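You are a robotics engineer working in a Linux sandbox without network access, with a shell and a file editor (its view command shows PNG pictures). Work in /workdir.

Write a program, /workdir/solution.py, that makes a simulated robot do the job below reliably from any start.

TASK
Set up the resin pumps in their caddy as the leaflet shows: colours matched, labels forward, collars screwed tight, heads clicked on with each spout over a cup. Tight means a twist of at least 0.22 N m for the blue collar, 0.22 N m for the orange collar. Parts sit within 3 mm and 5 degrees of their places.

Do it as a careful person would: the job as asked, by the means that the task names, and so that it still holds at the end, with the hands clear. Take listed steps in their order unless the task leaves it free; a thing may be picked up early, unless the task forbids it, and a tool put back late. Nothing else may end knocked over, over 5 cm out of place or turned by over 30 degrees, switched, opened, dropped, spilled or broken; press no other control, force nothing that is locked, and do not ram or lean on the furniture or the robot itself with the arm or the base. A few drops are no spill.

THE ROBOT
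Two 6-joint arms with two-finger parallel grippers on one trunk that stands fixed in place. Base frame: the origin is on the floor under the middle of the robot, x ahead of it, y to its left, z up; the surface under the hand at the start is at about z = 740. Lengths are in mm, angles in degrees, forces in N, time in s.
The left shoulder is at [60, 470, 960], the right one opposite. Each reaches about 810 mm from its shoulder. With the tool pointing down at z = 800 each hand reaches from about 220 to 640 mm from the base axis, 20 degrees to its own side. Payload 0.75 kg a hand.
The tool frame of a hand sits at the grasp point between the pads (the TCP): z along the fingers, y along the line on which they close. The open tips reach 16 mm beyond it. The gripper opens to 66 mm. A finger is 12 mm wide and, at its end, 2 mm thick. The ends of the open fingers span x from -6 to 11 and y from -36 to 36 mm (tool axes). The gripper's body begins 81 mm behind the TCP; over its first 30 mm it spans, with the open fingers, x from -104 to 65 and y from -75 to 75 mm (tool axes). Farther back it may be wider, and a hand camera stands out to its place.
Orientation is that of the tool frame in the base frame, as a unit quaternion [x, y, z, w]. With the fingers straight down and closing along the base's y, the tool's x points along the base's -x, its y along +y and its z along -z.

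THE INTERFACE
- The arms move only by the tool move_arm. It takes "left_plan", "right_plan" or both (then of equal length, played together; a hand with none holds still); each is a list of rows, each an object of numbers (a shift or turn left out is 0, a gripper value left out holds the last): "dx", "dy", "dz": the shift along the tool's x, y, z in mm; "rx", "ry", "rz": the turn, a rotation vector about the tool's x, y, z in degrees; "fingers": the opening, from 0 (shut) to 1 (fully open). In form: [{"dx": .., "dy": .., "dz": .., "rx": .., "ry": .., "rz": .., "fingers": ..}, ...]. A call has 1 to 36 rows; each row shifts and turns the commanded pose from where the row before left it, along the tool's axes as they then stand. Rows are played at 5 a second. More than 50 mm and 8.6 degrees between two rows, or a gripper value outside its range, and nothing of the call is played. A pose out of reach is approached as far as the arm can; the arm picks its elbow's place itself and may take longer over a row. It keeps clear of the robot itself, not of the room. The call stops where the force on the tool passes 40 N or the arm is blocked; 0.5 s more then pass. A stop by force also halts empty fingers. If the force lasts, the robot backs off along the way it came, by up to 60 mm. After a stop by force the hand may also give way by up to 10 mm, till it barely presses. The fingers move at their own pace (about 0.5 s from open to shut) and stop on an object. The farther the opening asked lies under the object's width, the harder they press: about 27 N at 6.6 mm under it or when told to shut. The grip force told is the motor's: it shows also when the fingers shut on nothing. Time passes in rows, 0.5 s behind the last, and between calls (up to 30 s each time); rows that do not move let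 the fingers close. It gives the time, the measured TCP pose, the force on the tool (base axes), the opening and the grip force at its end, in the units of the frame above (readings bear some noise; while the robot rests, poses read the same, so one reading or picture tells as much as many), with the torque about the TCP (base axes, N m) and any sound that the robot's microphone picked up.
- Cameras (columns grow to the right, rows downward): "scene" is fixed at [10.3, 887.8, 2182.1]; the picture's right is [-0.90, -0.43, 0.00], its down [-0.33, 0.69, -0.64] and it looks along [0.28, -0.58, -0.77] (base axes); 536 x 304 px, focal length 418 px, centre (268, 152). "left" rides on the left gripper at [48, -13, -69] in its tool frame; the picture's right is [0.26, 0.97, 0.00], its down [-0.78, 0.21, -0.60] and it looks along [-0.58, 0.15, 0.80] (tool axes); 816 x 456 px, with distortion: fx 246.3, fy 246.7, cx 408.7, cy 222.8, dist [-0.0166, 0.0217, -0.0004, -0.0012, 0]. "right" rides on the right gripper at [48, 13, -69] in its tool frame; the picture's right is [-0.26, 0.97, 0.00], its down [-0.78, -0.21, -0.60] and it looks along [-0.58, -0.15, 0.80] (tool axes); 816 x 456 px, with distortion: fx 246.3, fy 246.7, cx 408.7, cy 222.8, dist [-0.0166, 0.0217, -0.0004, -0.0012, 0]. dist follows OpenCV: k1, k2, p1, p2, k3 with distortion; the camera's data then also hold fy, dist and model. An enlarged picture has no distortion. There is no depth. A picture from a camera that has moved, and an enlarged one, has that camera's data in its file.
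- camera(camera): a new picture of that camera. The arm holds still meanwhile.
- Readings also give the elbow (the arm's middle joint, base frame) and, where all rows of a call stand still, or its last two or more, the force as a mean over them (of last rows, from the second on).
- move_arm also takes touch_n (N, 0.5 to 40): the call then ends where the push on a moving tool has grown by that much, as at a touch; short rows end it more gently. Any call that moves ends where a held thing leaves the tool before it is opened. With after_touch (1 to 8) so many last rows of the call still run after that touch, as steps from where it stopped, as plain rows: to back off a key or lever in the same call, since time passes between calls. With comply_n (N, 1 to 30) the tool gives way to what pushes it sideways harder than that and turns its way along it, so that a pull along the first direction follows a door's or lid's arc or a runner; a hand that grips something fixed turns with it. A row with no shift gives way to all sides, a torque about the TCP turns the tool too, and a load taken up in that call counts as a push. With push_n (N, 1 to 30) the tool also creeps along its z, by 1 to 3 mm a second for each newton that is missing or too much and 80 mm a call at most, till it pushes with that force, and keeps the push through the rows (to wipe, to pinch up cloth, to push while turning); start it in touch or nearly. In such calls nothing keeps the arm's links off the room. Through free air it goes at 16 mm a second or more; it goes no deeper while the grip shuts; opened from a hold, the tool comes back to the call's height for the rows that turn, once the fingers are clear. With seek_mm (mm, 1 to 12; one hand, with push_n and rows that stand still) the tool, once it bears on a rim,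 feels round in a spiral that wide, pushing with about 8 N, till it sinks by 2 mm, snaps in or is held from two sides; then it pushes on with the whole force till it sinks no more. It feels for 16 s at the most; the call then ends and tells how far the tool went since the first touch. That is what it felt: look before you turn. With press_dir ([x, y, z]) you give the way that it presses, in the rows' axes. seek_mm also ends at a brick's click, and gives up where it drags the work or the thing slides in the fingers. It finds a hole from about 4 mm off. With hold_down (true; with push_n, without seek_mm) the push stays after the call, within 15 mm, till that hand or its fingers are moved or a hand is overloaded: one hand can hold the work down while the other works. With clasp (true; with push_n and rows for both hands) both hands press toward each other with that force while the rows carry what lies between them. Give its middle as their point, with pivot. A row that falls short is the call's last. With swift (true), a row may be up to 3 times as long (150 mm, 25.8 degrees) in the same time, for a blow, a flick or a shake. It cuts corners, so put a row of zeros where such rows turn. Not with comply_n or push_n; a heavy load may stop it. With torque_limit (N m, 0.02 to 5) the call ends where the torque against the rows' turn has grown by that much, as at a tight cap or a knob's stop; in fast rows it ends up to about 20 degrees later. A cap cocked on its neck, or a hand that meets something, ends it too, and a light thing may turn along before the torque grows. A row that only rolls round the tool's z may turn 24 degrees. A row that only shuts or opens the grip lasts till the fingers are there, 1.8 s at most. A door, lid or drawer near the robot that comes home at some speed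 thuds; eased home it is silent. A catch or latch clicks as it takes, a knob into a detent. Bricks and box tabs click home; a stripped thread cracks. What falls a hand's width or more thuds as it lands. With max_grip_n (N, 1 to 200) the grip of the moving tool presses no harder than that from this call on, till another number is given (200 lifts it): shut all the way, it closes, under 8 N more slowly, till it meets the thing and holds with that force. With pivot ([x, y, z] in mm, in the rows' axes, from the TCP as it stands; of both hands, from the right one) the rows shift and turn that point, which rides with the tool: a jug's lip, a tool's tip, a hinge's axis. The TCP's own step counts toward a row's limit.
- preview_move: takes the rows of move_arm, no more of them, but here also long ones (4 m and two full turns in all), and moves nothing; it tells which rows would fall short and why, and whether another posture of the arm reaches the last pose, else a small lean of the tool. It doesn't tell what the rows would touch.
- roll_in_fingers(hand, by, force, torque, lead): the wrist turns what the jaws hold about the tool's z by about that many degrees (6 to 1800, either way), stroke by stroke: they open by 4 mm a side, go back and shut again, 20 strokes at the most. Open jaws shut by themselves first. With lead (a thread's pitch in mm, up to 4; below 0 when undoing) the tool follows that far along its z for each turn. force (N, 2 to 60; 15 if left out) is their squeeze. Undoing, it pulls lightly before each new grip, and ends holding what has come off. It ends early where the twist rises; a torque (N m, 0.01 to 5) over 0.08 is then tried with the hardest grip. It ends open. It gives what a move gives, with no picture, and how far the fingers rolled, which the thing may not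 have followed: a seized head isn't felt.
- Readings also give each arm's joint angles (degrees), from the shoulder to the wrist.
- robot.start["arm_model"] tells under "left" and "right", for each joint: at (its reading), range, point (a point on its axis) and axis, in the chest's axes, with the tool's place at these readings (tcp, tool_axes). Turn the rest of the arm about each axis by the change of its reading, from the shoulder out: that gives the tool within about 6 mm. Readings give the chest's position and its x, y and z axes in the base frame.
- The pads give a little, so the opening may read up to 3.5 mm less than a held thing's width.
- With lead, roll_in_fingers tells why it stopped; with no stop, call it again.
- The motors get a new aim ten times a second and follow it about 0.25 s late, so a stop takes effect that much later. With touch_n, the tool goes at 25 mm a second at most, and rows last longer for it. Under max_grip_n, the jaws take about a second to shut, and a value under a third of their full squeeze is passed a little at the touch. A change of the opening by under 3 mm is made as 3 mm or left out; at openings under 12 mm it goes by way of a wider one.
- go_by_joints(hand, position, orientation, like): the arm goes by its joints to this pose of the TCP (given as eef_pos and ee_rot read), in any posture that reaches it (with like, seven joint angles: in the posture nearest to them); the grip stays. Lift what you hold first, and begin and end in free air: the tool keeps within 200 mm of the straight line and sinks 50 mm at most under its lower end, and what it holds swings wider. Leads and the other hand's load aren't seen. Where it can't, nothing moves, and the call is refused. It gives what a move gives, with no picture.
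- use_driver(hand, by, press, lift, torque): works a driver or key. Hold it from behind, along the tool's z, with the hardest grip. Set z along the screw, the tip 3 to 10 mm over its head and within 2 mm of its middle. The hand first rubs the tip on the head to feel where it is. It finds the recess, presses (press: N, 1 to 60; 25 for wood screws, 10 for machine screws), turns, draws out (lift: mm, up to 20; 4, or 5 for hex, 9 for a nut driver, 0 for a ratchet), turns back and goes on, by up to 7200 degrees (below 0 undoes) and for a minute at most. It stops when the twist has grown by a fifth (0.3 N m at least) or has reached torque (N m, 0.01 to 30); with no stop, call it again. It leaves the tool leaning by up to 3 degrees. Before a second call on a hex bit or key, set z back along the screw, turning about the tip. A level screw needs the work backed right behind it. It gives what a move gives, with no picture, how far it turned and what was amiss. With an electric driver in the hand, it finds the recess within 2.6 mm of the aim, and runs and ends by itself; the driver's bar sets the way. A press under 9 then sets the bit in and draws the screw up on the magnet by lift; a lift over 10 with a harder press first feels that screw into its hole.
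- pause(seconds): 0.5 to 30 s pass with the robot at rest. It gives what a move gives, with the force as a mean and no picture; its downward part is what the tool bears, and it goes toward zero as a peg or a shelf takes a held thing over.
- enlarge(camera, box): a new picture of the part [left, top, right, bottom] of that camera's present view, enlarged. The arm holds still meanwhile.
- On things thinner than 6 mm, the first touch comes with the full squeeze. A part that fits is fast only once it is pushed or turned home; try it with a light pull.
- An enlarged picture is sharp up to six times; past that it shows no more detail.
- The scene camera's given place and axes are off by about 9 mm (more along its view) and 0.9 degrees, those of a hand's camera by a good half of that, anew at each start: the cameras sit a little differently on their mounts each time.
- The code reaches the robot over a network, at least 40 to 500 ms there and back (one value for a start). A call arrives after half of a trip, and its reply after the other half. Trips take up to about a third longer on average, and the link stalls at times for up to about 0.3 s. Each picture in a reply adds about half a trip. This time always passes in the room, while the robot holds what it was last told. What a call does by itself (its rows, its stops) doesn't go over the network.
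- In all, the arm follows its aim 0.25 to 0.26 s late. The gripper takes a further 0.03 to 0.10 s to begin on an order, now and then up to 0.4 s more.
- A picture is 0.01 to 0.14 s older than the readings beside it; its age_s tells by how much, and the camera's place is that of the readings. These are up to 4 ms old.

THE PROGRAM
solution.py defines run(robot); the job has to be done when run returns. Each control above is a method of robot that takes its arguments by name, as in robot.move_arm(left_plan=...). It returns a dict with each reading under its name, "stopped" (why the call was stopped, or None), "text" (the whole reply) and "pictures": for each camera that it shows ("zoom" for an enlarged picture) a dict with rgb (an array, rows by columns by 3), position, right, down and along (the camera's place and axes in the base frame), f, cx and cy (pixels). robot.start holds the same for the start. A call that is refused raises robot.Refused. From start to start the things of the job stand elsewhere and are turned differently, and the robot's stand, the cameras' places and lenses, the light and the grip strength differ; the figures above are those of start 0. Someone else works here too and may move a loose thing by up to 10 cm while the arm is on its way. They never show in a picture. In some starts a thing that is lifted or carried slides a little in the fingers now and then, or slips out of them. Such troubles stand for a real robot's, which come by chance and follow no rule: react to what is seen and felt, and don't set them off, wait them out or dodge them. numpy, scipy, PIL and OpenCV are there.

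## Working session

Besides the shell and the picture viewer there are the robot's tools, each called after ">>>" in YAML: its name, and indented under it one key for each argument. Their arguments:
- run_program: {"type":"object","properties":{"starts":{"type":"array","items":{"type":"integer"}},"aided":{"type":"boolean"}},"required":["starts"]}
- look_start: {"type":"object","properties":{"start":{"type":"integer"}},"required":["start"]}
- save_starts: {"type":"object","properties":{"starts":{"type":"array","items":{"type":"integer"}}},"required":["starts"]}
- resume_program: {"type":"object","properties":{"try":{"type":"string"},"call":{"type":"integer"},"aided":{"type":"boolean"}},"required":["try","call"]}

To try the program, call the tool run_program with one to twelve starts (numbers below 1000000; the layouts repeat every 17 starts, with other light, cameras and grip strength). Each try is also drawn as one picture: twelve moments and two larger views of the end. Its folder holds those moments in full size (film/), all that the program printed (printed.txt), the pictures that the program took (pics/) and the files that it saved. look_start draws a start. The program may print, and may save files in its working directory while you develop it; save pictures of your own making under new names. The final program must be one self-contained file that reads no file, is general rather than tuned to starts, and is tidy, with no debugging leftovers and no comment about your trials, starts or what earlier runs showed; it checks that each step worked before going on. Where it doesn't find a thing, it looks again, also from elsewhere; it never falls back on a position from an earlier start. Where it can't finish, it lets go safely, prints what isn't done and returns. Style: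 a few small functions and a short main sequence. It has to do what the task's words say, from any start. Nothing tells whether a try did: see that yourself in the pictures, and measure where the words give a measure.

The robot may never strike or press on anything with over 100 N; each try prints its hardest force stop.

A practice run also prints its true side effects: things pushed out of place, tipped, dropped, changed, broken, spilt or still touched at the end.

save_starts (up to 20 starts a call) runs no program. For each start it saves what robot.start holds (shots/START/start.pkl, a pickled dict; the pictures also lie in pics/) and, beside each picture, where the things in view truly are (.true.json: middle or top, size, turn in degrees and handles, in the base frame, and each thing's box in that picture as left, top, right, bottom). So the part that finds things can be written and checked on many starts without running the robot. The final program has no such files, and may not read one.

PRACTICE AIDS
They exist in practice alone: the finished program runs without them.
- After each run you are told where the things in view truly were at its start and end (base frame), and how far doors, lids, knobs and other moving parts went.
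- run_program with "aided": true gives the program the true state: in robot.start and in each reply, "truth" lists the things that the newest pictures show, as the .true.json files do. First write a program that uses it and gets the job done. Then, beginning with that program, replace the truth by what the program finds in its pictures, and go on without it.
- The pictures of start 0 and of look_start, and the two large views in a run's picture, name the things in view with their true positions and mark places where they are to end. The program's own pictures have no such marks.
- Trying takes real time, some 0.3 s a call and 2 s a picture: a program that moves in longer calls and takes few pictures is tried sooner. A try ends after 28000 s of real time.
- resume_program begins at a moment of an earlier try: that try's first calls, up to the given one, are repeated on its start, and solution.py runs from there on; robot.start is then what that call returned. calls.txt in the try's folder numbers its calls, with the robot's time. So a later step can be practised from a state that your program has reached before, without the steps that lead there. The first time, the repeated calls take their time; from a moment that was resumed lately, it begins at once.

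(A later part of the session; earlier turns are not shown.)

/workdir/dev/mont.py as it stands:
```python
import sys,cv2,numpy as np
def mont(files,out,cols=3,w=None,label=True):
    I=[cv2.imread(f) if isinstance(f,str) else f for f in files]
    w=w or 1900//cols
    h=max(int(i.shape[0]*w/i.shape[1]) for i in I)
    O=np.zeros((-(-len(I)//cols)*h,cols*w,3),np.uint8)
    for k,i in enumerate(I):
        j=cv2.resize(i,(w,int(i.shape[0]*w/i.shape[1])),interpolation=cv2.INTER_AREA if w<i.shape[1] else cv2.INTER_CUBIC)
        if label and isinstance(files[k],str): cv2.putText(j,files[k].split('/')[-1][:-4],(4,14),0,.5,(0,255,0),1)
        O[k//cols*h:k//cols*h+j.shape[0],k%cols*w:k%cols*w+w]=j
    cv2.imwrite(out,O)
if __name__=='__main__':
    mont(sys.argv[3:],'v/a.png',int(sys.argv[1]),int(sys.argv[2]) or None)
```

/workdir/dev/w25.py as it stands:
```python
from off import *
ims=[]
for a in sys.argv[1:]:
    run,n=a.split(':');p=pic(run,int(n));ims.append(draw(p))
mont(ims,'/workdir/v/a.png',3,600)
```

```bash
cd /workdir; cat dev/hook.py; cat dev/mkres; cat dev/m_col.py; cat dev/brief; cat dev/lg; cat build.sh
```

```text
# ======================= development hooks (not part of the final program)
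import pickle, time, traceback, sys
np.set_printoptions(precision=1, suppress=True, linewidth=200)
DEV = dict(log=open("log.txt", "w"), n=0, truth={}, t0=time.time(), time=0, calls=0)
def log(*a):
    print(f"[{DEV['calls']} t{DEV['time']:.0f}]", *a, file=DEV["log"], flush=True)
def snapshot():
    out = []
    for f in world.frames:
        d = {k: v for k, v in f.__dict__.items() if k in ("local", "known", "colour", "kind", "errors", "readings", "to_joints", "leftover", "opening", "grey", "labels", "name", "width", "lead", "play", "fast")}
        d["parent"] = world.frames.index(f.parent) if getattr(f, "parent", None) else None
        d["held"] = world.frames.index(f.held) if getattr(f, "held", None) else None
        out.append(d)
    return dict(frames=out, P=world.covariance.astype(np.float64), truth=dict(DEV["truth"]))
class Spy:
    def __init__(s, robot):
        s.robot, s.start, s.Refused = robot, robot.start, robot.Refused
        s.keep(robot.start)
    def keep(s, r):
        ts = r.get("truth") or []
        for name in {t["name"] for t in ts}:
            new = [t for t in ts if t["name"] == name]
            if name == "dosing cup" and len(new) == 1:
                old = DEV["truth"].get(name, [])
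                new += sorted(old, key=lambda t: -norm(np.subtract(t["centre"], new[0]["centre"])))[:len(old) > 1 or (len(old) == 1 and norm(np.subtract(old[0]["centre"], new[0]["centre"])) > 30)]
            DEV["truth"][name] = new
    def __getattr__(s, name):
        def call(**k):
            r = getattr(s.robot, name)(**k)
            if name == "preview_move":
                DEV["calls"] += 0; log("    preview", r["text"][:90]); return r
            DEV["calls"] += 1; DEV["time"] = r.get("time", DEV["time"]); s.keep(r); DEV["reply"] = r
            DEV.setdefault("all", []).append((name, k, {a: b for a, b in r.items() if a not in ("pictures", "truth")}))
            if name != "enlarge":
                h = k.get("hand") or ("left" if "left_plan" in k else "right")
                extra = " | ".join(l for l in r["text"].split("\n") if not l.startswith(("time", "left_", "right_", "chest", "picture", "scene", "Picture")) and "joints allow" not in l and "stops so far" not in l)[:700]
                log("   ", name, h, len(k.get(h + "_plan", ())), {a: b for a, b in k.items() if "plan" not in a}, r[h + "_eef_pos"], "F", r[h + "_force"], "w", r[h + "_gripper_width"], f"Tz {world.arms[h == 'right'].pose()[:3, 2] @ r[h + '_ft_torque']:.2f} q6 {r[h + '_joint angles'][6]}" * (DEV.get("tz", 0)), extra)
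            return r
        return call
_photograph = photograph
def photograph(arm, points):
    p = _photograph(arm, points); DEV["n"] += 1; p.n = DEV["n"]
    d = DEV["reply"]["pictures"]["zoom"]
    pickle.dump(dict(snapshot(), jpg=cv2.imencode(".jpg", np.ascontiguousarray(d["rgb"][..., ::-1]), [cv2.IMWRITE_JPEG_QUALITY, 96, cv2.IMWRITE_JPEG_SAMPLING_FACTOR, cv2.IMWRITE_JPEG_SAMPLING_FACTOR_444])[1], f=p.f, centre=p.centre, arm=arm.name, call=DEV["calls"]), open(f"p{p.n:03d}.pkl", "wb"))
    log("PIC", p.n, arm.name, "f", round(p.f))
    return p
TRUE_NAME = {"caddy": "pump caddy", "rack": "pump board", "board": "bottle board", "leaflet": "leaflet", "cup": "dosing cup", "blue cup": "dosing cup", "orange cup": "dosing cup", "blue bottle": "square resin bottle", "orange bottle": "square hardener bottle", "blue head": "blue pump head", "orange head": "orange pump head"}
def truth_error(thing, T=None):
    T = thing.pose() if T is None else T
    names = ["square resin bottle", "square hardener bottle"] if str(thing) == "bottle" else [TRUE_NAME.get(str(thing), str(thing))]
    ts = [t for n in names for t in DEV["truth"].get(n, [])]
    if not ts: return ""
    m = carry(T, thing.centre)[0]; t = min(ts, key=lambda t: norm(m - t["centre"]))
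    return f"err {m - t['centre']} tilt {angle_between(T[:3, 2], UP):.0f}/{t['tilt']} yaw {yaw_of(T):.0f}/{t['yaw']:.0f}"
_fine = fine_step
def fine_step(arm, point, move, *a, **k):
    if not k: log("      fine", np.array(move), f"z {carry(arm.pose(), point)[0, 2]:.1f}")
    return _fine(arm, point, move, *a, **k)
_fuse = World.fuse
def fuse(self, residual, noise):
    fit = getattr(residual, "__self__", None)
    if fit is None: return _fuse(self, residual, noise)
    s = fit.surprise(); _fuse(self, residual, noise)
    if fit.thing.kind != "hand": log("  fused", fit.thing, f"q {fit.quality:.2f} seen {fit.seen:.2f} chi {s:.0f}", truth_error(fit.thing))
World.fuse = fuse
def traced(name):
    f = globals()[name]
    def g(*a, **k):
        show = lambda v: getattr(v, "name", None) or (str(v) if isinstance(v, (Thing, str, int, float)) else "")
        t = time.process_time()
        if name in MARK: pickle.dump(snapshot(), open(f"s{DEV['calls']:03d}.pkl", "wb"))
        if name != "settle": log(">>", name, *[show(v) for v in a])
        try: r = f(*a, **k)
        except Trouble as e:
            log("!!", name, e); raise
        if name == "plan_transfer" and r[1] is None: log("<< plan none")
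        elif name == "plan_transfer": log("<< plan", round(r[0], 1), r[1].arm.name, describe(r[1].grips, r[2]), r[3] and describe(r[1].grips, r[3]), r[4].pose()[:3, 3], f"cpu {time.process_time() - t:.1f}")
        elif name in ("ease_down", "settle", "refit"): log("<<", name, r if r is None else round(r, 1))
        return r
    globals()[name] = g
def describe(g, k):
    T = g.poses[k]; return f"w{g.widths[k[1]]} h{k[0] * 15} lean{angle_between(T[:3, 2], -UP) * (1 if T[2, 0] < 0 else -1):.0f} at{T[:3, 3]}"
MARK = ("bring_caddy", "install", "tighten", "click_on", "aim_spout")
for name in MARK + ("plan_transfer", "pick_up", "hand_over", "set_down", "locate", "let_go", "settle", "recover", "ease_down", "wiggle", "call_watcher", "refit", "drag_caddy", "scan", "draw_out"):
    if name in globals(): traced(name)
def resume(robot, path):
    """world as it was at a mark of an earlier try"""
    robot.start["pictures"] = dict(robot.start.get("pictures") or {})
    for n in ("left", "right"):
        if n not in robot.start["pictures"]: robot.start["pictures"][n] = dict(rgb=np.zeros((456, 816, 3), np.uint8), f=246.3, cx=408.7, cy=222.8)
    furnish(robot); d = pickle.loads(path)
    for p in world.all("pump"): p.seats[world.one("rack")] = shift(*RACK_HOLE[p.colour])
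    for f, v in zip(world.frames, d["frames"]):
        v = dict(v); p, h = v.pop("parent"), v.pop("held"); f.__dict__.update(v)
        if isinstance(f, Arm): f.held = world.frames[h] if h else None; f.true_pose = None; f.hand.shape(hand_pieces(f.side, f.opening))
        else: f.parent = world.frames[p] if p is not None else None
    world.covariance = d["P"].copy(); world.one("rack").shape(rack_pieces()); DEV["truth"].update(d["truth"])
    for b in world.all("bottle"): b.shape(bottle_pieces(*label_of(b)))
    for arm in world.arms:
        if arm.name + "_joint angles" in robot.start: arm.note(robot.start)
_run = run
def run(robot):
    try: _run(Spy(robot))
    except Exception:
        log(traceback.format_exc()); print(traceback.format_exc()[-900:])
    pickle.dump(snapshot(), open("end.pkl", "wb")); pickle.dump((DEV.get("all"), {a: b for a, b in robot.start.items() if a != "pictures"}), open("calls.pkl", "wb"))
    log("real", round(time.time() - DEV["t0"]), "cpu", round(time.process_time()))
#!/bin/bash
# mkres RUN CALL|pNNN main.py : dev build that resumes from the mark at that call (or the state at a picture)
cd /workdir; python3 - "$@" <<'P'
import sys,base64,zlib,pickle
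run,call,main=sys.argv[1:4]
d=pickle.load(open(f'runs/{run}/'+(call if call[0]=='p' else f's{int(call):03d}')+'.pkl','rb'));d.pop('jpg',0)
b=base64.b64encode(zlib.compress(pickle.dumps(d))).decode()
open('/tmp/res_main.py','w').write(f'\nimport base64, zlib\nSTATE = zlib.decompress(base64.b64decode("{b}"))\n'+open(main).read())
P
./build.sh dev /tmp/res_main.py

def run(robot):
    resume(robot, STATE)
    attempt(install, world.one("collar", "blue"), "blue")
#!/usr/bin/env python3
"""one line per try: only what was out of the ordinary"""
import sys,glob,re
for d in sorted(glob.glob(f'/workdir/runs/{sys.argv[1]}*')):
    out=[];cur=None;plans=0;eases=0;drags=0
    try: L=open(d+'/log.txt').read().split('\n')
    except FileNotFoundError: continue
    for l in L:
        m=re.match(r'\[(\d+) t\d+\] (.*)',l)
        if not m: 
            if l.startswith('Traceback'): out.append('TRACEBACK')
            continue
        n,s=m.groups()
        if s.startswith('>> install'): plans=0
        if s.startswith('>> drag_caddy'): drags+=1
        if s.startswith('>> plan_transfer'): cur=s[17:]
        if s.startswith('<< plan'):
            plans+=1
            if plans>1 or 'none' in s: out.append(f'[{n}] replan {cur}')
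        if s.startswith('>> set_down'): eases=0
        if s.startswith('>> click_on'): eases=-9
        if s.startswith('<< ease_down'):
            eases+=1
            if eases>1: out.append(f'[{n}] again {cur}')
        if s.startswith('!!') and (not out or s.split(' ',2)[2] not in out[-1]): out.append(f'[{n}] {s}')
        if s.startswith('>> draw_out'): out.append(f'[{n}] {s}')
        if 'passed its limit' in s or 'blocked' in s: out.append(f'[{n}] STOP '+(re.search(r'at \d+ N',s) or [s[-60:]])[0])
        if 'heard' in s and 'heard: snap' not in s: out.append(f'[{n}] '+s[s.index('heard'):][:40])
        if 'left the' in s or 'slipped' in s and not s.startswith('!!'): out.append(f'[{n}] LEFT')
        if s.startswith('real'): out.append(f'calls {n} drags {drags-1}')
    print(d.split('/')[-1],'; '.join(out))
#!/bin/bash
# lg run from to : compact log
awk -v a=${2:-0} -v b=${3:-99999} '{n=substr($1,2)+0} n>=a && n<=b' /workdir/runs/$1/log.txt | grep -v 'settle\|>> ease\|>> refit' | sed -e 's/ t[0-9]*\]/]/; s/move_arm //; s/  */ /g; s/\[ /[/g; s/ {} / /; s/ err / /; s/fused //' | cut -c1-${W:-170}
#!/bin/bash
# ./build.sh            final program;  ./build.sh dev [main.py]  with hooks
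cd /workdir
if [ -z "$1" ]; then cat src/*.py > solution.py
elif [ -n "$2" ]; then cat src/*.py $2 dev/hook.py > solution.py
else cat src/*.py dev/hook.py > solution.py; fi
python3 -m py_compile solution.py && wc -l solution.py
```

```bash
cd /workdir; grep -n "cup" runs/038_start56/log.txt | tail -30 | cut -c1-200; cat dev/off.py
```

```text
1511:[751 t1464]   fused blue cup q 0.89 seen 0.85 chi 0 err [-4.1 -0.7 -0.2] tilt 0/0 yaw -4/96
1512:[751 t1464] SITS blue cup [ 0.8 -0.2  0.1  0. ]
1513:[751 t1464] >> install orange cup orange
1514:[751 t1464] >> locate orange cup 1
1518:[754 t1472]   fused orange cup q 0.99 seen 1.00 chi 7 err [-3.7 -3.5 -1.2] tilt 0/0 yaw 2/45
1519:[754 t1472] SITS orange cup [310.5  -9.2   0.3  -0. ]
1520:[754 t1472] >> plan_transfer orange cup  8
1522:[754 t1472] >> pick_up orange cup  
1527:[757 t1479]   fused orange cup q 0.97 seen 0.92 chi 1 err [-3.7 -3.5 -1.1] tilt 0/0 yaw 2/45
1532:[760 t1482]   fused orange cup q 0.99 seen 0.85 chi 1 err [-3.6 -3.6 -1.1] tilt 0/0 yaw 2/45
1539:[764 t1489]   fused orange cup q 0.88 seen 0.92 chi 3 err [-3.6 -4.5 -2.1] tilt 3/0 yaw 5/45
1543:[766 t1495]   fused orange cup q 0.85 seen 0.91 chi 1 err [-5.8 -2.1 -1.8] tilt 1/4 yaw -35/6
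1547:[768 t1503]   fused orange cup q 0.84 seen 0.91 chi 1 err [-5.4 -2.4 -1.3] tilt 2/4 yaw -34/6
1549:[769 t1503]   fused orange cup q 0.71 seen 0.80 chi 3 err [-5.4 -2.2 -1. ] tilt 2/4 yaw -34/6
1552:[769 t1503] SITS vague orange cup [0.1 0.4 0. ]
1556:[771 t1506]   fused orange cup q 0.82 seen 0.90 chi 2 err [-5.2 -1.4 -1.4] tilt 0/3 yaw -34/6
1558:[772 t1506]   fused orange cup q 0.71 seen 0.80 chi 6 err [-5.1 -1.1 -1.1] tilt 0/3 yaw -34/6
1565:[775 t1509]   fused orange cup q 0.85 seen 0.92 chi 1 err [-5.9 -1.4 -0.9] tilt 0/2 yaw -34/6
1567:[776 t1509]   fused orange cup q 0.72 seen 0.80 chi 3 err [-5.9 -1.1 -1. ] tilt 0/2 yaw -34/6
1594:[788 t1532] >> locate orange cup 1
1598:[791 t1542]   fused orange cup q 0.76 seen 0.92 chi 7 err [-5.6 -1.4 -2.3] tilt 3/17 yaw -33/0
1599:[791 t1542] SITS orange cup [2.5 0.7 3.5 0. ]
1618:[799 t1556] >> install blue cup blue
1619:[799 t1556] >> locate blue cup 1
1622:[801 t1560]   fused blue cup q 0.89 seen 0.83 chi 2 err [-4.8 -1.1 -0.4] tilt 0/0 yaw -4/96
1623:[801 t1560] SITS blue cup [ 0.9 -0.3  0.1  0. ]
1624:[801 t1560] >> install orange cup orange
1625:[801 t1560] >> locate orange cup 1
1628:[803 t1563]   fused orange cup q 0.63 seen 0.86 chi 6 err [-5.2 -2.1 -2.5] tilt 4/17 yaw -33/0
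1629:[803 t1563] SITS orange cup [2.8 0.6 3.8 0. ]
"""offline access to the program: from off import *"""
import glob,pickle,os,sys,time
for f in sorted(glob.glob('/workdir/src/*.py')): exec(compile(open(f).read(),f,'exec'))
sys.path.insert(0,'/workdir/dev')
from mont import mont
np.set_printoptions(precision=1,suppress=True,linewidth=200)
class Fake:
    Refused=KeyError
    def __init__(s,n=0): s.start=pickle.load(open(f'/workdir/shots/{n}/start.pkl','rb'))
furnish(Fake())
def restore(d):
    for f,v in zip(world.frames,d['frames']):
        v=dict(v);p,h=v.pop('parent'),v.pop('held');f.__dict__.update(v)
        if isinstance(f,Arm): f.held=world.frames[h] if h else None;f.true_pose=None
        else: f.parent=world.frames[p] if p is not None else None
    world.covariance=d['P'].copy()
    for b in world.all('bottle'): b.shape(bottle_pieces(*label_of(b)))
def pic(run,n,state=True):
    d=pickle.load(open(glob.glob(f'/workdir/runs/{run}')[0]+f'/p{n:03d}.pkl','rb'))
    arm=[a for a in world.arms if a.name==d['arm']][0]
    if state: restore(d)
    else:
        for a in world.arms:
            v=[f for f in d['frames'] if f.get('name')==a.name][0];a.let_wander(norm(v['readings']-a.readings))
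            for k in('readings','to_joints','leftover','opening','grey'): setattr(a,k,v[k])
            a.true_pose=None
    for a in world.arms: a.hand.shape(hand_pieces(a.side,a.opening))
    im=cv2.imdecode(d['jpg'],1);p=Picture(arm,logarithms(im[...,::-1])-arm.grey,d['f'],d['centre']);p.im=im;p.truth=d['truth'];p.n=n;return p
def draw(p,items=None,im=None,col=(0,255,0)):
    im=p.im.copy() if im is None else im
    for t,T in items or posed(world.solids()):
        for u in visible_outline(p,t,T,posed(world.solids(t)))[1]: cv2.circle(im,(int(u[0]),int(u[1])),1,col,-1)
    cv2.putText(im,str(p.n),(5,25),0,.9,(0,0,255),2);return im
log=lambda *a:0
```

```bash
cd /workdir; sed -n 1,264p src/c_arm.py
```

```text
# ---------------------------------------------------------------- the arms

UPPER_ARM, FOREARM, HAND = (59.55, 300.0), 300.0, 199.7
JOINT_LIMITS = np.array([[-120, -100, 6, -171, -101, -171], [120, 66, 174, 171, 122, 171]])
JOINT_PLAY = np.array([0.24, 0.65, 0.34, 0.08, 0.1, 0.25])
JOINT_STIFFNESS = np.radians([43, 265, 227, 78, 37, 10.4])
FULL_OPENING = 66.0
FLANGE = turn("y", 90)
FELL_SHORT = "out of reach"


class Arm:
    """One arm, with the errors of its joint readings as unknowns of the filter.

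    Each joint has a fixed offset and one that wanders with the posture, and
    shoulder, elbow and wrist sag under the weight that they hold out.
    """
    OFFSET, WANDER, SAG = [0.8, 1.0, 1.2, 2.5, 2.5, 2.5], [0.08, 0.12, 0.12, 0.2, 0.2, 0.2], [0.5] * 3

    def __init__(self, name, side):
        self.name, self.side = name, side
        self.shoulder = np.array([60.0, 470 * side, 960])
        self.block = world.enrol(self, self.OFFSET + self.WANDER + self.SAG)
        self.errors = np.zeros(15)
        right, along = np.array([0.2555 * side, 0.9668, 0]), unit(np.array([-0.5763, 0.1523 * side, 0.8029]))
        right = unit(right - along * (along @ right))
        self.mount = shift(47.7, -12.6 * side, -68.9)
        self.mount[:3, :3] = np.c_[right, np.cross(along, right), along]
        self.camera = Frame(self, self.mount, spread(4.5, 0.5))
        self.hand = Thing("hand", hand_pieces(side, FULL_OPENING))
        self.hand.put(np.eye(4), np.zeros(6))
        self.hand.parent, self.opening = self, FULL_OPENING
        self.held = self.width = self.readings = self.grey = None
        self.play, self.lead = JOINT_PLAY, np.zeros(6)
        self.note(world.robot.start)

    def links(self, q):
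        """The frames of the six joints and of the tool, at angles q or a stack of them."""
        q = np.moveaxis(q, -1, 0)
        waist = shift(*self.shoulder) @ turn("z", q[0])
        shoulder = waist @ turn("y", q[1])
        elbow = shoulder @ shift(UPPER_ARM[0], 0, UPPER_ARM[1]) @ turn("y", q[2] - 90)
        roll = elbow @ shift(FOREARM) @ turn("x", q[3])
        bend = roll @ turn("y", q[4])
        spin = bend @ turn("x", q[5])
        return waist, shoulder, elbow, roll, bend, spin, spin @ shift(HAND) @ FLANGE

    def forward(self, q):
        return self.links(q)[-1]

    def inverse(self, T, bend):
        """The joint angles for tool poses T with the wrist bent to that side (1 or -1)."""
        x, y, z = np.moveaxis(T[..., :3, 3] - HAND * T[..., :3, 2] - self.shoulder, -1, 0)
        upper, span = np.hypot(*UPPER_ARM), np.sqrt(x * x + y * y + z * z)
        with np.errstate(invalid="ignore"):
            lift = np.arccos((upper ** 2 + span ** 2 - FOREARM ** 2) / (2 * upper * span))
            fold = np.arccos((span ** 2 - upper ** 2 - FOREARM ** 2) / (2 * upper * FOREARM))
        rise = np.arctan2(z, np.hypot(x, y)) + lift
        waist, pitch = np.degrees(np.arctan2(y, x)), np.degrees(fold - rise)
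        shoulder = np.degrees(np.arctan2(*UPPER_ARM[::-1]) - rise)
        M = turn("y", -pitch) @ turn("z", -waist) @ T @ FLANGE.T
        wrist = [np.arctan2(bend * M[..., 1, 0], -bend * M[..., 2, 0]), bend * np.arccos(M[..., 0, 0].clip(-1, 1)),
                 np.arctan2(bend * M[..., 0, 1], bend * M[..., 0, 2])]
        return np.stack([waist, shoulder, pitch + 90 - shoulder, *np.degrees(wrist)], -1)

    def error_map(self, q):
        """How the unknowns make up the error of each joint reading."""
        links = self.links(q)
        lever = [(links[-1][:3, 3] - links[j][:3, 3]) @ np.cross(links[j][:3, 1], UP) for j in (1, 2, 4)]
        sag = np.zeros((6, 3))
        sag[(1, 2, 4), (0, 1, 2)] = np.divide(lever, (600, 400, HAND))
        return np.c_[np.eye(6), np.eye(6), sag]

    def joints(self):
        """The true joint angles, as far as they are known."""
        return self.readings + self.to_joints @ self.errors

    def pose(self):
        if self.true_pose is None:
            self.true_pose = self.forward(self.joints()) @ self.leftover
        return self.true_pose

    def screws(self, at=(0, 0, 0)):
        """How a degree of each joint shifts this point and turns the tool, in base axes."""
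        links = shift(*np.negative(at)) @ self.links(self.joints())
        return np.transpose([adjoint(T)[:, axis] for T, axis in zip(links, (5, 4, 4, 3, 4, 3))])

    def jacobian(self):
        J = np.zeros((6, len(world.covariance)))
        J[:, self.block] = self.screws() @ self.to_joints
        return J

    def nudge(self, step):
        self.errors, self.true_pose = self.errors + step, None

    def note(self, reply):
        """Takes in the readings of a reply."""
        angles = np.delete(reply[self.name + "_joint angles"], 2) * np.array([-self.side, 1, 1] + [-self.side, 1, -self.side])
        if self.readings is not None:
            self.let_wander(norm(angles - self.readings))
        self.readings, self.to_joints = angles, self.error_map(angles)
        self.force, self.torque = np.array(reply[self.name + "_force"]), np.array(reply[self.name + "_ft_torque"])
        if abs(reply[self.name + "_gripper_width"] - self.opening) > 0.3:
            self.opening = reply[self.name + "_gripper_width"]
            self.hand.shape(hand_pieces(self.side, self.opening))
        T = shift(*reply[self.name + "_eef_pos"])
        T[:3, :3] = Rotation.from_quat(reply[self.name + "_ee_rot"]).as_matrix()
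        self.note_pose(T)

    def note_pose(self, T):
        self.leftover, self.true_pose = inv(self.forward(self.readings)) @ T, None

    def let_wander(self, travel):
        keep, P = np.exp(-travel / 90), world.covariance
        rows = np.arange(6, 12) + self.block.start
        P[rows, :] *= keep
        P[:, rows] *= keep
        P[rows, rows] += (1 - keep ** 2) * np.square(self.WANDER)
        self.errors[6:12] *= keep

    def friction(self):
        """How far the aim must lead each joint to move it; the shoulder needs more the more it bears."""
        load = self.to_joints[1, 12] * (1.2 if self.held and self.held.kind == "bottle" else 1)
        return self.play * (1, 0.25 + 0.85 * load, 1, 1, 1, 1)

    def learn_play(self, lead, moved, short):
        """After a move: how far the aim now leads each joint, and how much lead a joint needs to turn back."""
        turned = (lead * self.lead < -self.friction() ** 2 / 2) & (norm(moved) < 15)
        self.play = self.play + 0.15 * turned * np.clip(short * np.sign(lead), -0.4, 0.4)
        self.play = np.clip(self.play, 0.6 * JOINT_PLAY, 1.6 * JOINT_PLAY)
        self.lead = np.clip(np.where(np.abs(moved) > 0.15, 2 * lead, lead + short), -self.friction(), self.friction())

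    def other(self):
        return next(arm for arm in world.arms if arm is not self)


def listen(sounds):
    """A snap fastens the head that is nearest to a hand, and a pop frees it."""
    hands = np.array([arm.pose()[:3, 3] for arm in world.arms])
    for sound in re.findall("snap|pop", sounds):
        min(world.all("head"), key=lambda head: norm(hands - head.middle(), axis=1).min()).fast = sound == "snap"


def command(name, **arguments):
    """Calls a control of the robot and takes in its readings."""
    try:
        reply = getattr(world.robot, name)(**arguments)
    except world.robot.Refused as refusal:
        raise Trouble(f"{name} was refused: {refusal}") from None
    for arm in world.arms:
        arm.note(reply)
    listen(str(reply.get("heard")))
    return reply


def rows_through(poses, mm, degrees):
    """Rows for move_arm that lead along the poses in steps no longer than given."""
    steps = np.array([untwist(inv(A) @ B) for A, B in zip(poses, poses[1:])])
    time = np.r_[0, np.cumsum(np.maximum(norm(steps[:, :3], axis=1) / mm, norm(steps[:, 3:], axis=1) / degrees) + 1e-6)]
    marks = np.interp(np.linspace(0, time[-1], int(time[-1]) + 2), time, np.arange(len(poses)))
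    stops = [poses[k] @ twist(steps[k] * (mark - k)) for mark in marks for k in [min(int(mark), len(steps) - 1)]]
    return [dict(zip(("dx", "dy", "dz", "rx", "ry", "rz"), untwist(inv(A) @ B).tolist()))
            for A, B in zip(stops, stops[1:])]


def play(arm, aims, mm, degrees, opening=None, **options):
    """Takes the arm's aim through these joint angles, counted from the first; gives why it stopped, if it did."""
    rows = rows_through(arm.forward(np.array(aims)), mm, degrees) + [{}] * 2
    if opening is not None:
        rows[0]["fingers"] = float(np.clip(opening / FULL_OPENING, 0, 1))
    for first in range(0, len(rows), 36):
        reply = command("move_arm", **{arm.name + "_plan": rows[first:first + 36]}, **options)
        if reply["stopped"] or FELL_SHORT in reply["text"]:
            arm.lead = np.zeros(6)
            return reply["stopped"] or FELL_SHORT


def follow(arm, path, mm=35, degrees=8, **options):
    """Moves through these joint angles, leading each joint by its play; gives why it stopped."""
    start, readings, lead = arm.joints(), arm.readings, arm.lead
    aims, reached = [readings + lead], start
    for q in path:
        moves = np.abs(q - reached) > arm.play / 4
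        lead, reached = np.where(moves, np.sign(q - reached) * arm.friction(), lead), np.where(moves, q, reached)
        aims.append(reached - start + readings + lead - (arm.error_map(q) - arm.to_joints) @ arm.errors)
    stopped = play(arm, aims, mm, degrees, **options)
    if not stopped:
        arm.learn_play(lead, arm.readings - readings, aims[-1] - lead - arm.readings)
    return stopped


def strain_by(arm, change):
    """Changes the aim of each joint by so much, so that a tool that is held up presses more or less."""
    return play(arm, [arm.readings, arm.readings + change], 5, 2)


def bend_wrist(arm, side):
    """Bends a wrist that has stalled straight, to this side if the robot can follow that."""
    for bend, roll in itertools.product((14 * side, -14 * side), (0, 8, -8, 20, -20, 45, -45)):
        aims = [arm.readings, arm.readings + (0, 0, 0, roll, bend - arm.readings[4], -roll)]
        rows = rows_through(arm.forward(np.array(aims)), 35, 8)
        if "short" not in world.robot.preview_move(**{arm.name + "_plan": rows})["text"]:
            return play(arm, aims, 35, 8)


def straight_path(arm, start, goal):
    """The joint angles that take the tool straight from joint angles start to pose goal."""
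    T = arm.forward(start)
    way = untwist(inv(T) @ goal)
    count = int(norm(way[:3]) / 5 + norm(way[3:]) / 3) + 1
    path = arm.inverse(np.array([T @ twist(way * (k + 1) / count) for k in range(count)]), np.sign(start[4]))
    smooth = np.abs(np.diff(np.vstack([start, path]), axis=0)).max() < 30
    if not (smooth and np.all((path > JOINT_LIMITS[0] - 3) & (path < JOINT_LIMITS[1] + 3))):
        raise Trouble(f"the {arm.name} arm cannot go straight there")
    return path


def slide(arm, goal, mm=15, **options):
    """Moves the tool straight to a pose; gives why it stopped on the way, if it did."""
    return follow(arm, straight_path(arm, arm.joints(), goal @ inv(arm.leftover)), mm, 6, **options)


def settle(arm, goal, tolerance, point=(0, 0, 0), tries=6, blocked=np.inf):
    """Corrects the pose till this point of the tool is where goal puts it; gives the distance that is left."""
    for done in range(tries + 1):
        miss = norm(carry(arm.pose(), point) - carry(goal, point))
        there = miss < tolerance and norm(untwist(inv(goal) @ arm.pose())[3:]) < max(tolerance, 1.5)
        if there or done == tries or done > 1 and miss > blocked:
            return miss
        if slide(arm, goal, 10):
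            raise Trouble(f"the {arm.name} hand ran into something")


def fine_step(arm, point, move, rotation=(0, 0, 0), weights=(4, 4, 4), sinking=False):
    """Joint angles that move a point of the tool a little by the wrist alone, or by the sinking shoulder too.

    Waist and elbow stay as they are, since they start with a jerk.
    """
    slopes, weights = arm.screws(carry(arm.pose(), point)[0]), np.r_[weights, 1, 1, 1]
    used, step = [1, 3, 4, 5] if sinking else [3, 4, 5], np.zeros(6)
    step[used] = np.linalg.lstsq(weights[:, None] * slopes[:, used], weights * np.r_[move, rotation], None)[0]
    step[1] = max(step[1], 0)
    return arm.joints() + step


def centre(arm, goal):
    """Brings the tool's axis through the origin of goal, by the wrist alone."""
    for _ in range(3):
        miss = goal[:3, 3] - arm.pose()[:3, 3]
        if norm(miss @ arm.pose()[:3, :2]) > 1.2:
            follow(arm, [fine_step(arm, (0, 0, 0), 0.8 * miss)])


def relax(arm):
    """Gives way to whatever the hand pushes against."""
    command("move_arm", **{arm.name + "_plan": [{}] * 6}, comply_n=1)
    arm.lead = np.zeros(6)


def set_fingers(arm, opening, **options):
    rows = [{"fingers": float(np.clip(opening / FULL_OPENING, 0, 1))}, {}]
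    command("move_arm", **{arm.name + "_plan": rows}, **options)
```

```bash
cd /workdir; grep -n "PIC" runs/038_start56/log.txt | tail -8; cd dev; python3 w25.py $(grep "PIC" ../runs/038_start56/log.txt | tail -8 | awk '{print "038_start56:"$4}' | tail -7 | sed -n '1p;2p;7p'); grep -n "fused.*cup" ../runs/03[38]*/log.txt | awk '{for(i=1;i<=NF;i++) if($i=="tilt"){split($(i+1),a,"/"); if(a[2]>9) print}}' | cut -c9-150 | head -60
```

```text
1566:[776 t1509] PIC 234 right f 976
1597:[791 t1542] PIC 235 right f 1123
1603:[793 t1545] PIC 236 right f 779
1606:[795 t1548] PIC 237 right f 758
1612:[797 t1552] PIC 238 right f 1091
1615:[799 t1556] PIC 239 right f 768
1621:[801 t1560] PIC 240 right f 1371
1627:[803 t1563] PIC 241 right f 1069
033_start35/log.txt:93:[47 t88]   fused cup q 0.99 seen 1.00 chi 0 err [-8.5  3.4 -3. ] tilt 82/83 yaw -132/79
033_start35/log.txt:94:[47 t88]   fused cup q 0.99 seen 1.00 chi 1 err [-9.9  5.  -5.3] tilt 83/83 yaw -137/79
033_start35/log.txt:139:[70 t136]   fused cup q 0.99 seen 1.00 chi 7 err [-8.2  3.5 -1.8] tilt 82/83 yaw -126/79
033_start35/log.txt:241:[127 t231]   fused cup q 0.98 seen 1.00 chi 3 err [-7.7  3.2 -1.4] tilt 82/83 yaw -124/79
033_start35/log.txt:1370:[665 t1223]   fused blue cup q 0.99 seen 1.00 chi 0 err [-8.5  2.7 -1.1] tilt 82/83 yaw -124/79
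033_start35/log.txt:1379:[668 t1231]   fused blue cup q 0.99 seen 1.00 chi 3 err [-8.6  2.7 -1. ] tilt 81/83 yaw -125/79
033_start35/log.txt:1383:[670 t1233]   fused blue cup q 0.99 seen 1.00 chi 1 err [-8.6  2.7 -1. ] tilt 81/83 yaw -125/79
033_start35/log.txt:1394:[676 t1242]   fused blue cup q 0.72 seen 0.93 chi 3 err [-8.4  2.5 -0.8] tilt 84/84 yaw -122/75
033_start36/log.txt:1629:[775 t1344]   fused orange cup q 0.98 seen 0.90 chi 0 err [-1.3 -1.2 -2.1] tilt 22/19 yaw -16/68
033_start36/log.txt:1640:[779 t1361]   fused orange cup q 0.75 seen 0.96 chi 14 err [-2.6 -1.2 -1.6] tilt 21/19 yaw -15/68
033_start36/log.txt:1644:[781 t1363]   fused orange cup q 0.75 seen 0.87 chi 6 err [-3.  -1.2 -1.7] tilt 21/19 yaw -15/68
033_start36/log.txt:1651:[785 t1369]   fused orange cup q 0.78 seen 0.89 chi 0 err [-2.9 -2.3 -1.4] tilt 19/18 yaw -15/67
033_start37/log.txt:83:[41 t80]   fused cup q 0.99 seen 1.00 chi 0 err [ 4.5  1.8 -0.9] tilt 83/83 yaw -172/50
033_start37/log.txt:84:[41 t80]   fused cup q 0.97 seen 1.00 chi 3 err [ 4.5  1.6 -1.2] tilt 83/83 yaw -177/50
033_start37/log.txt:138:[67 t122]   fused cup q 0.93 seen 1.00 chi 2 err [5.7 0.  0.4] tilt 83/83 yaw -168/50
033_start37/log.txt:208:[105 t188]   fused cup q 0.98 seen 1.00 chi 4 err [5.8 0.1 0.7] tilt 83/83 yaw -171/50
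033_start37/log.txt:1559:[756 t1289]   fused orange cup q 0.99 seen 1.00 chi 4 err [ 4.7 -0.5 -0.5] tilt 83/83 yaw -172/50
033_start37/log.txt:1568:[759 t1301]   fused orange cup q 0.99 seen 1.00 chi 4 err [ 4.5 -0.5 -0.5] tilt 82/83 yaw -174/50
033_start37/log.txt:1572:[761 t1303]   fused orange cup q 0.97 seen 1.00 chi 2 err [ 4.4 -0.5 -0.4] tilt 83/83 yaw -177/50
033_start37/log.txt:1579:[765 t1309]   fused orange cup q 0.76 seen 0.94 chi 2 err [ 5.2 -0.1 -0.5] tilt 84/83 yaw -157/52
033_start43/log.txt:90:[47 t90]   fused cup q 0.99 seen 1.00 chi 0 err [-5.7  3.9 -4.2] tilt 84/83 yaw -161/117
033_start43/log.txt:91:[47 t90]   fused cup q 0.99 seen 1.00 chi 0 err [-5.9  3.7 -5.3] tilt 84/83 yaw -152/117
033_start43/log.txt:131:[65 t116]   fused cup q 0.98 seen 1.00 chi 3 err [-3.9  3.3 -0.6] tilt 83/83 yaw -170/117
033_start43/log.txt:259:[137 t226]   fused cup q 0.98 seen 1.00 chi 1 err [-3.6  2.2 -0.7] tilt 83/83 yaw -167/117
033_start43/log.txt:1348:[650 t1086]   fused blue cup q 0.98 seen 1.00 chi 4 err [-5.2  2.3 -1.2] tilt 83/83 yaw -168/117
033_start43/log.txt:1356:[652 t1097]   fused blue cup q 0.96 seen 1.00 chi 6 err [-5.4  2.2 -1. ] tilt 82/83 yaw -170/117
033_start43/log.txt:1360:[654 t1099]   fused blue cup q 0.93 seen 1.00 chi 1 err [-5.4  2.2 -1.1] tilt 83/83 yaw -168/117
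033_start43/log.txt:1369:[659 t1106]   fused blue cup q 0.76 seen 0.98 chi 1 err [-5.3  1.6 -1.7] tilt 85/83 yaw -164/113
033_start44/log.txt:95:[45 t92]   fused cup q 0.97 seen 0.73 chi 0 err [-1.2  1.1 -1.7] tilt 82/83 yaw 101/-168
033_start44/log.txt:96:[45 t92]   fused cup q 0.97 seen 0.73 chi 0 err [-1.2  1.1 -1.7] tilt 82/83 yaw 100/-168
033_start44/log.txt:140:[67 t133]   fused cup q 0.95 seen 1.00 chi 4 err [ 0.1  2.6 -0.7] tilt 80/83 yaw 76/-168
033_start44/log.txt:247:[130 t243]   fused cup q 0.98 seen 1.00 chi 2 err [ 0.3  2.  -1.1] tilt 80/83 yaw 67/-168
033_start44/log.txt:1608:[780 t1418]   fused orange cup q 0.99 seen 1.00 chi 4 err [-0.8  1.2 -1.4] tilt 81/83 yaw 68/-168
033_start44/log.txt:1617:[783 t1423]   fused orange cup q 0.97 seen 1.00 chi 2 err [-0.8  1.1 -1.4] tilt 81/83 yaw 69/-168
033_start44/log.txt:1621:[785 t1425]   fused orange cup q 0.98 seen 1.00 chi 1 err [-0.8  1.1 -1.4] tilt 81/83 yaw 68/-168
033_start44/log.txt:1635:[793 t1437]   fused orange cup q 0.87 seen 0.96 chi 1 err [-1.7  0.7 -2.7] tilt 80/83 yaw 65/-169
033_start44/log.txt:1693:[820 t1490]   fused orange cup q 0.93 seen 1.00 chi 0 err [-0.1  1.1  0.2] tilt 19/20 yaw -103/41
033_start44/log.txt:1704:[824 t1508]   fused orange cup q 0.80 seen 0.99 chi 2 err [-0.4  0.8  0.4] tilt 19/20 yaw -104/41
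033_start44/log.txt:1708:[826 t1510]   fused orange cup q 0.79 seen 0.94 chi 1 err [-0.4  0.7  0.4] tilt 19/20 yaw -104/41
033_start44/log.txt:1718:[833 t1521]   fused orange cup q 0.66 seen 0.87 chi 0 err [ 0.5  0.5 -0.7] tilt 20/20 yaw -104/42
033_start46/log.txt:78:[40 t83]   fused cup q 0.95 seen 1.00 chi 1 err [-3.   8.9 -1.3] tilt 76/83 yaw -171/98
033_start46/log.txt:79:[40 t83]   fused cup q 0.98 seen 1.00 chi 1 err [-3.5 10.2 -2. ] tilt 76/83 yaw -159/98
033_start46/log.txt:131:[63 t130]   fused cup q 0.98 seen 1.00 chi 0 err [-0.9  7.5 -3. ] tilt 82/83 yaw -153/98
033_start46/log.txt:377:[188 t360]   fused cup q 0.89 seen 1.00 chi 1 err [-0.1  7.2 -3.2] tilt 82/83 yaw -150/98
033_start46/log.txt:1463:[692 t1376]   fused blue cup q 1.00 seen 1.00 chi 5 err [ 0.3  7.  -2.2] tilt 82/83 yaw -158/98
033_start46/log.txt:1471:[694 t1383]   fused blue cup q 1.00 seen 1.00 chi 2 err [ 0.2  6.9 -2.1] tilt 82/83 yaw -162/98
033_start46/log.txt:1475:[696 t1386]   fused blue cup q 0.99 seen 1.00 chi 2 err [ 0.1  6.9 -2. ] tilt 82/83 yaw -168/98
033_start46/log.txt:1482:[700 t1392]   fused blue cup q 0.77 seen 0.85 chi 1 err [ 0.4  6.6 -1.2] tilt 83/83 yaw -158/97
033_start47/log.txt:78:[38 t78]   fused cup q 0.98 seen 0.80 chi 0 err [-4.8  5.7 -6.1] tilt 81/83 yaw -173/-87
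033_start47/log.txt:79:[38 t78]   fused cup q 0.98 seen 0.81 chi 1 err [-5.7  7.6 -7.6] tilt 82/83 yaw 173/-87
033_start47/log.txt:146:[71 t138]   fused cup q 0.97 seen 1.00 chi 12 err [-1.3  1.7 -2.1] tilt 81/83 yaw -127/-87
033_start47/log.txt:216:[109 t209]   fused cup q 0.98 seen 1.00 chi 2 err [-1.5  1.7 -2.2] tilt 82/83 yaw -127/-87
033_start47/log.txt:1476:[700 t1261]   fused orange cup q 1.00 seen 1.00 chi 2 err [-2.6  0.5 -1.1] tilt 82/83 yaw -124/-87
033_start47/log.txt:1485:[703 t1273]   fused orange cup q 1.00 seen 1.00 chi 2 err [-2.8  0.5 -1.1] tilt 81/83 yaw -125/-87
033_start47/log.txt:1489:[705 t1275]   fused orange cup q 0.99 seen 1.00 chi 13 err [-2.7  0.3 -0.8] tilt 81/83 yaw -126/-87
033_start47/log.txt:1497:[710 t1283]   fused orange cup q 0.81 seen 0.87 chi 2 err [-3.3  0.9 -0.6] tilt 83/83 yaw -114/-89
033_start50/log.txt:76:[38 t78]   fused cup q 0.99 seen 1.00 chi 0 err [-3.2  2.6 -2.4] tilt 82/83 yaw 157/-75
033_start50/log.txt:77:[38 t78]   fused cup q 1.00 seen 1.00 chi 1 err [-3.4  2.4 -2.3] tilt 81/83 yaw 160/-75
033_start50/log.txt:125:[59 t123]   fused cup q 1.00 seen 1.00 chi 3 err [-2.4  1.8 -1.6] tilt 81/83 yaw 153/-75
033_start50/log.txt:198:[99 t195]   fused cup q 1.00 seen 1.00 chi 1 err [-1.   0.8 -0.9] tilt 81/83 yaw 153/-75
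```

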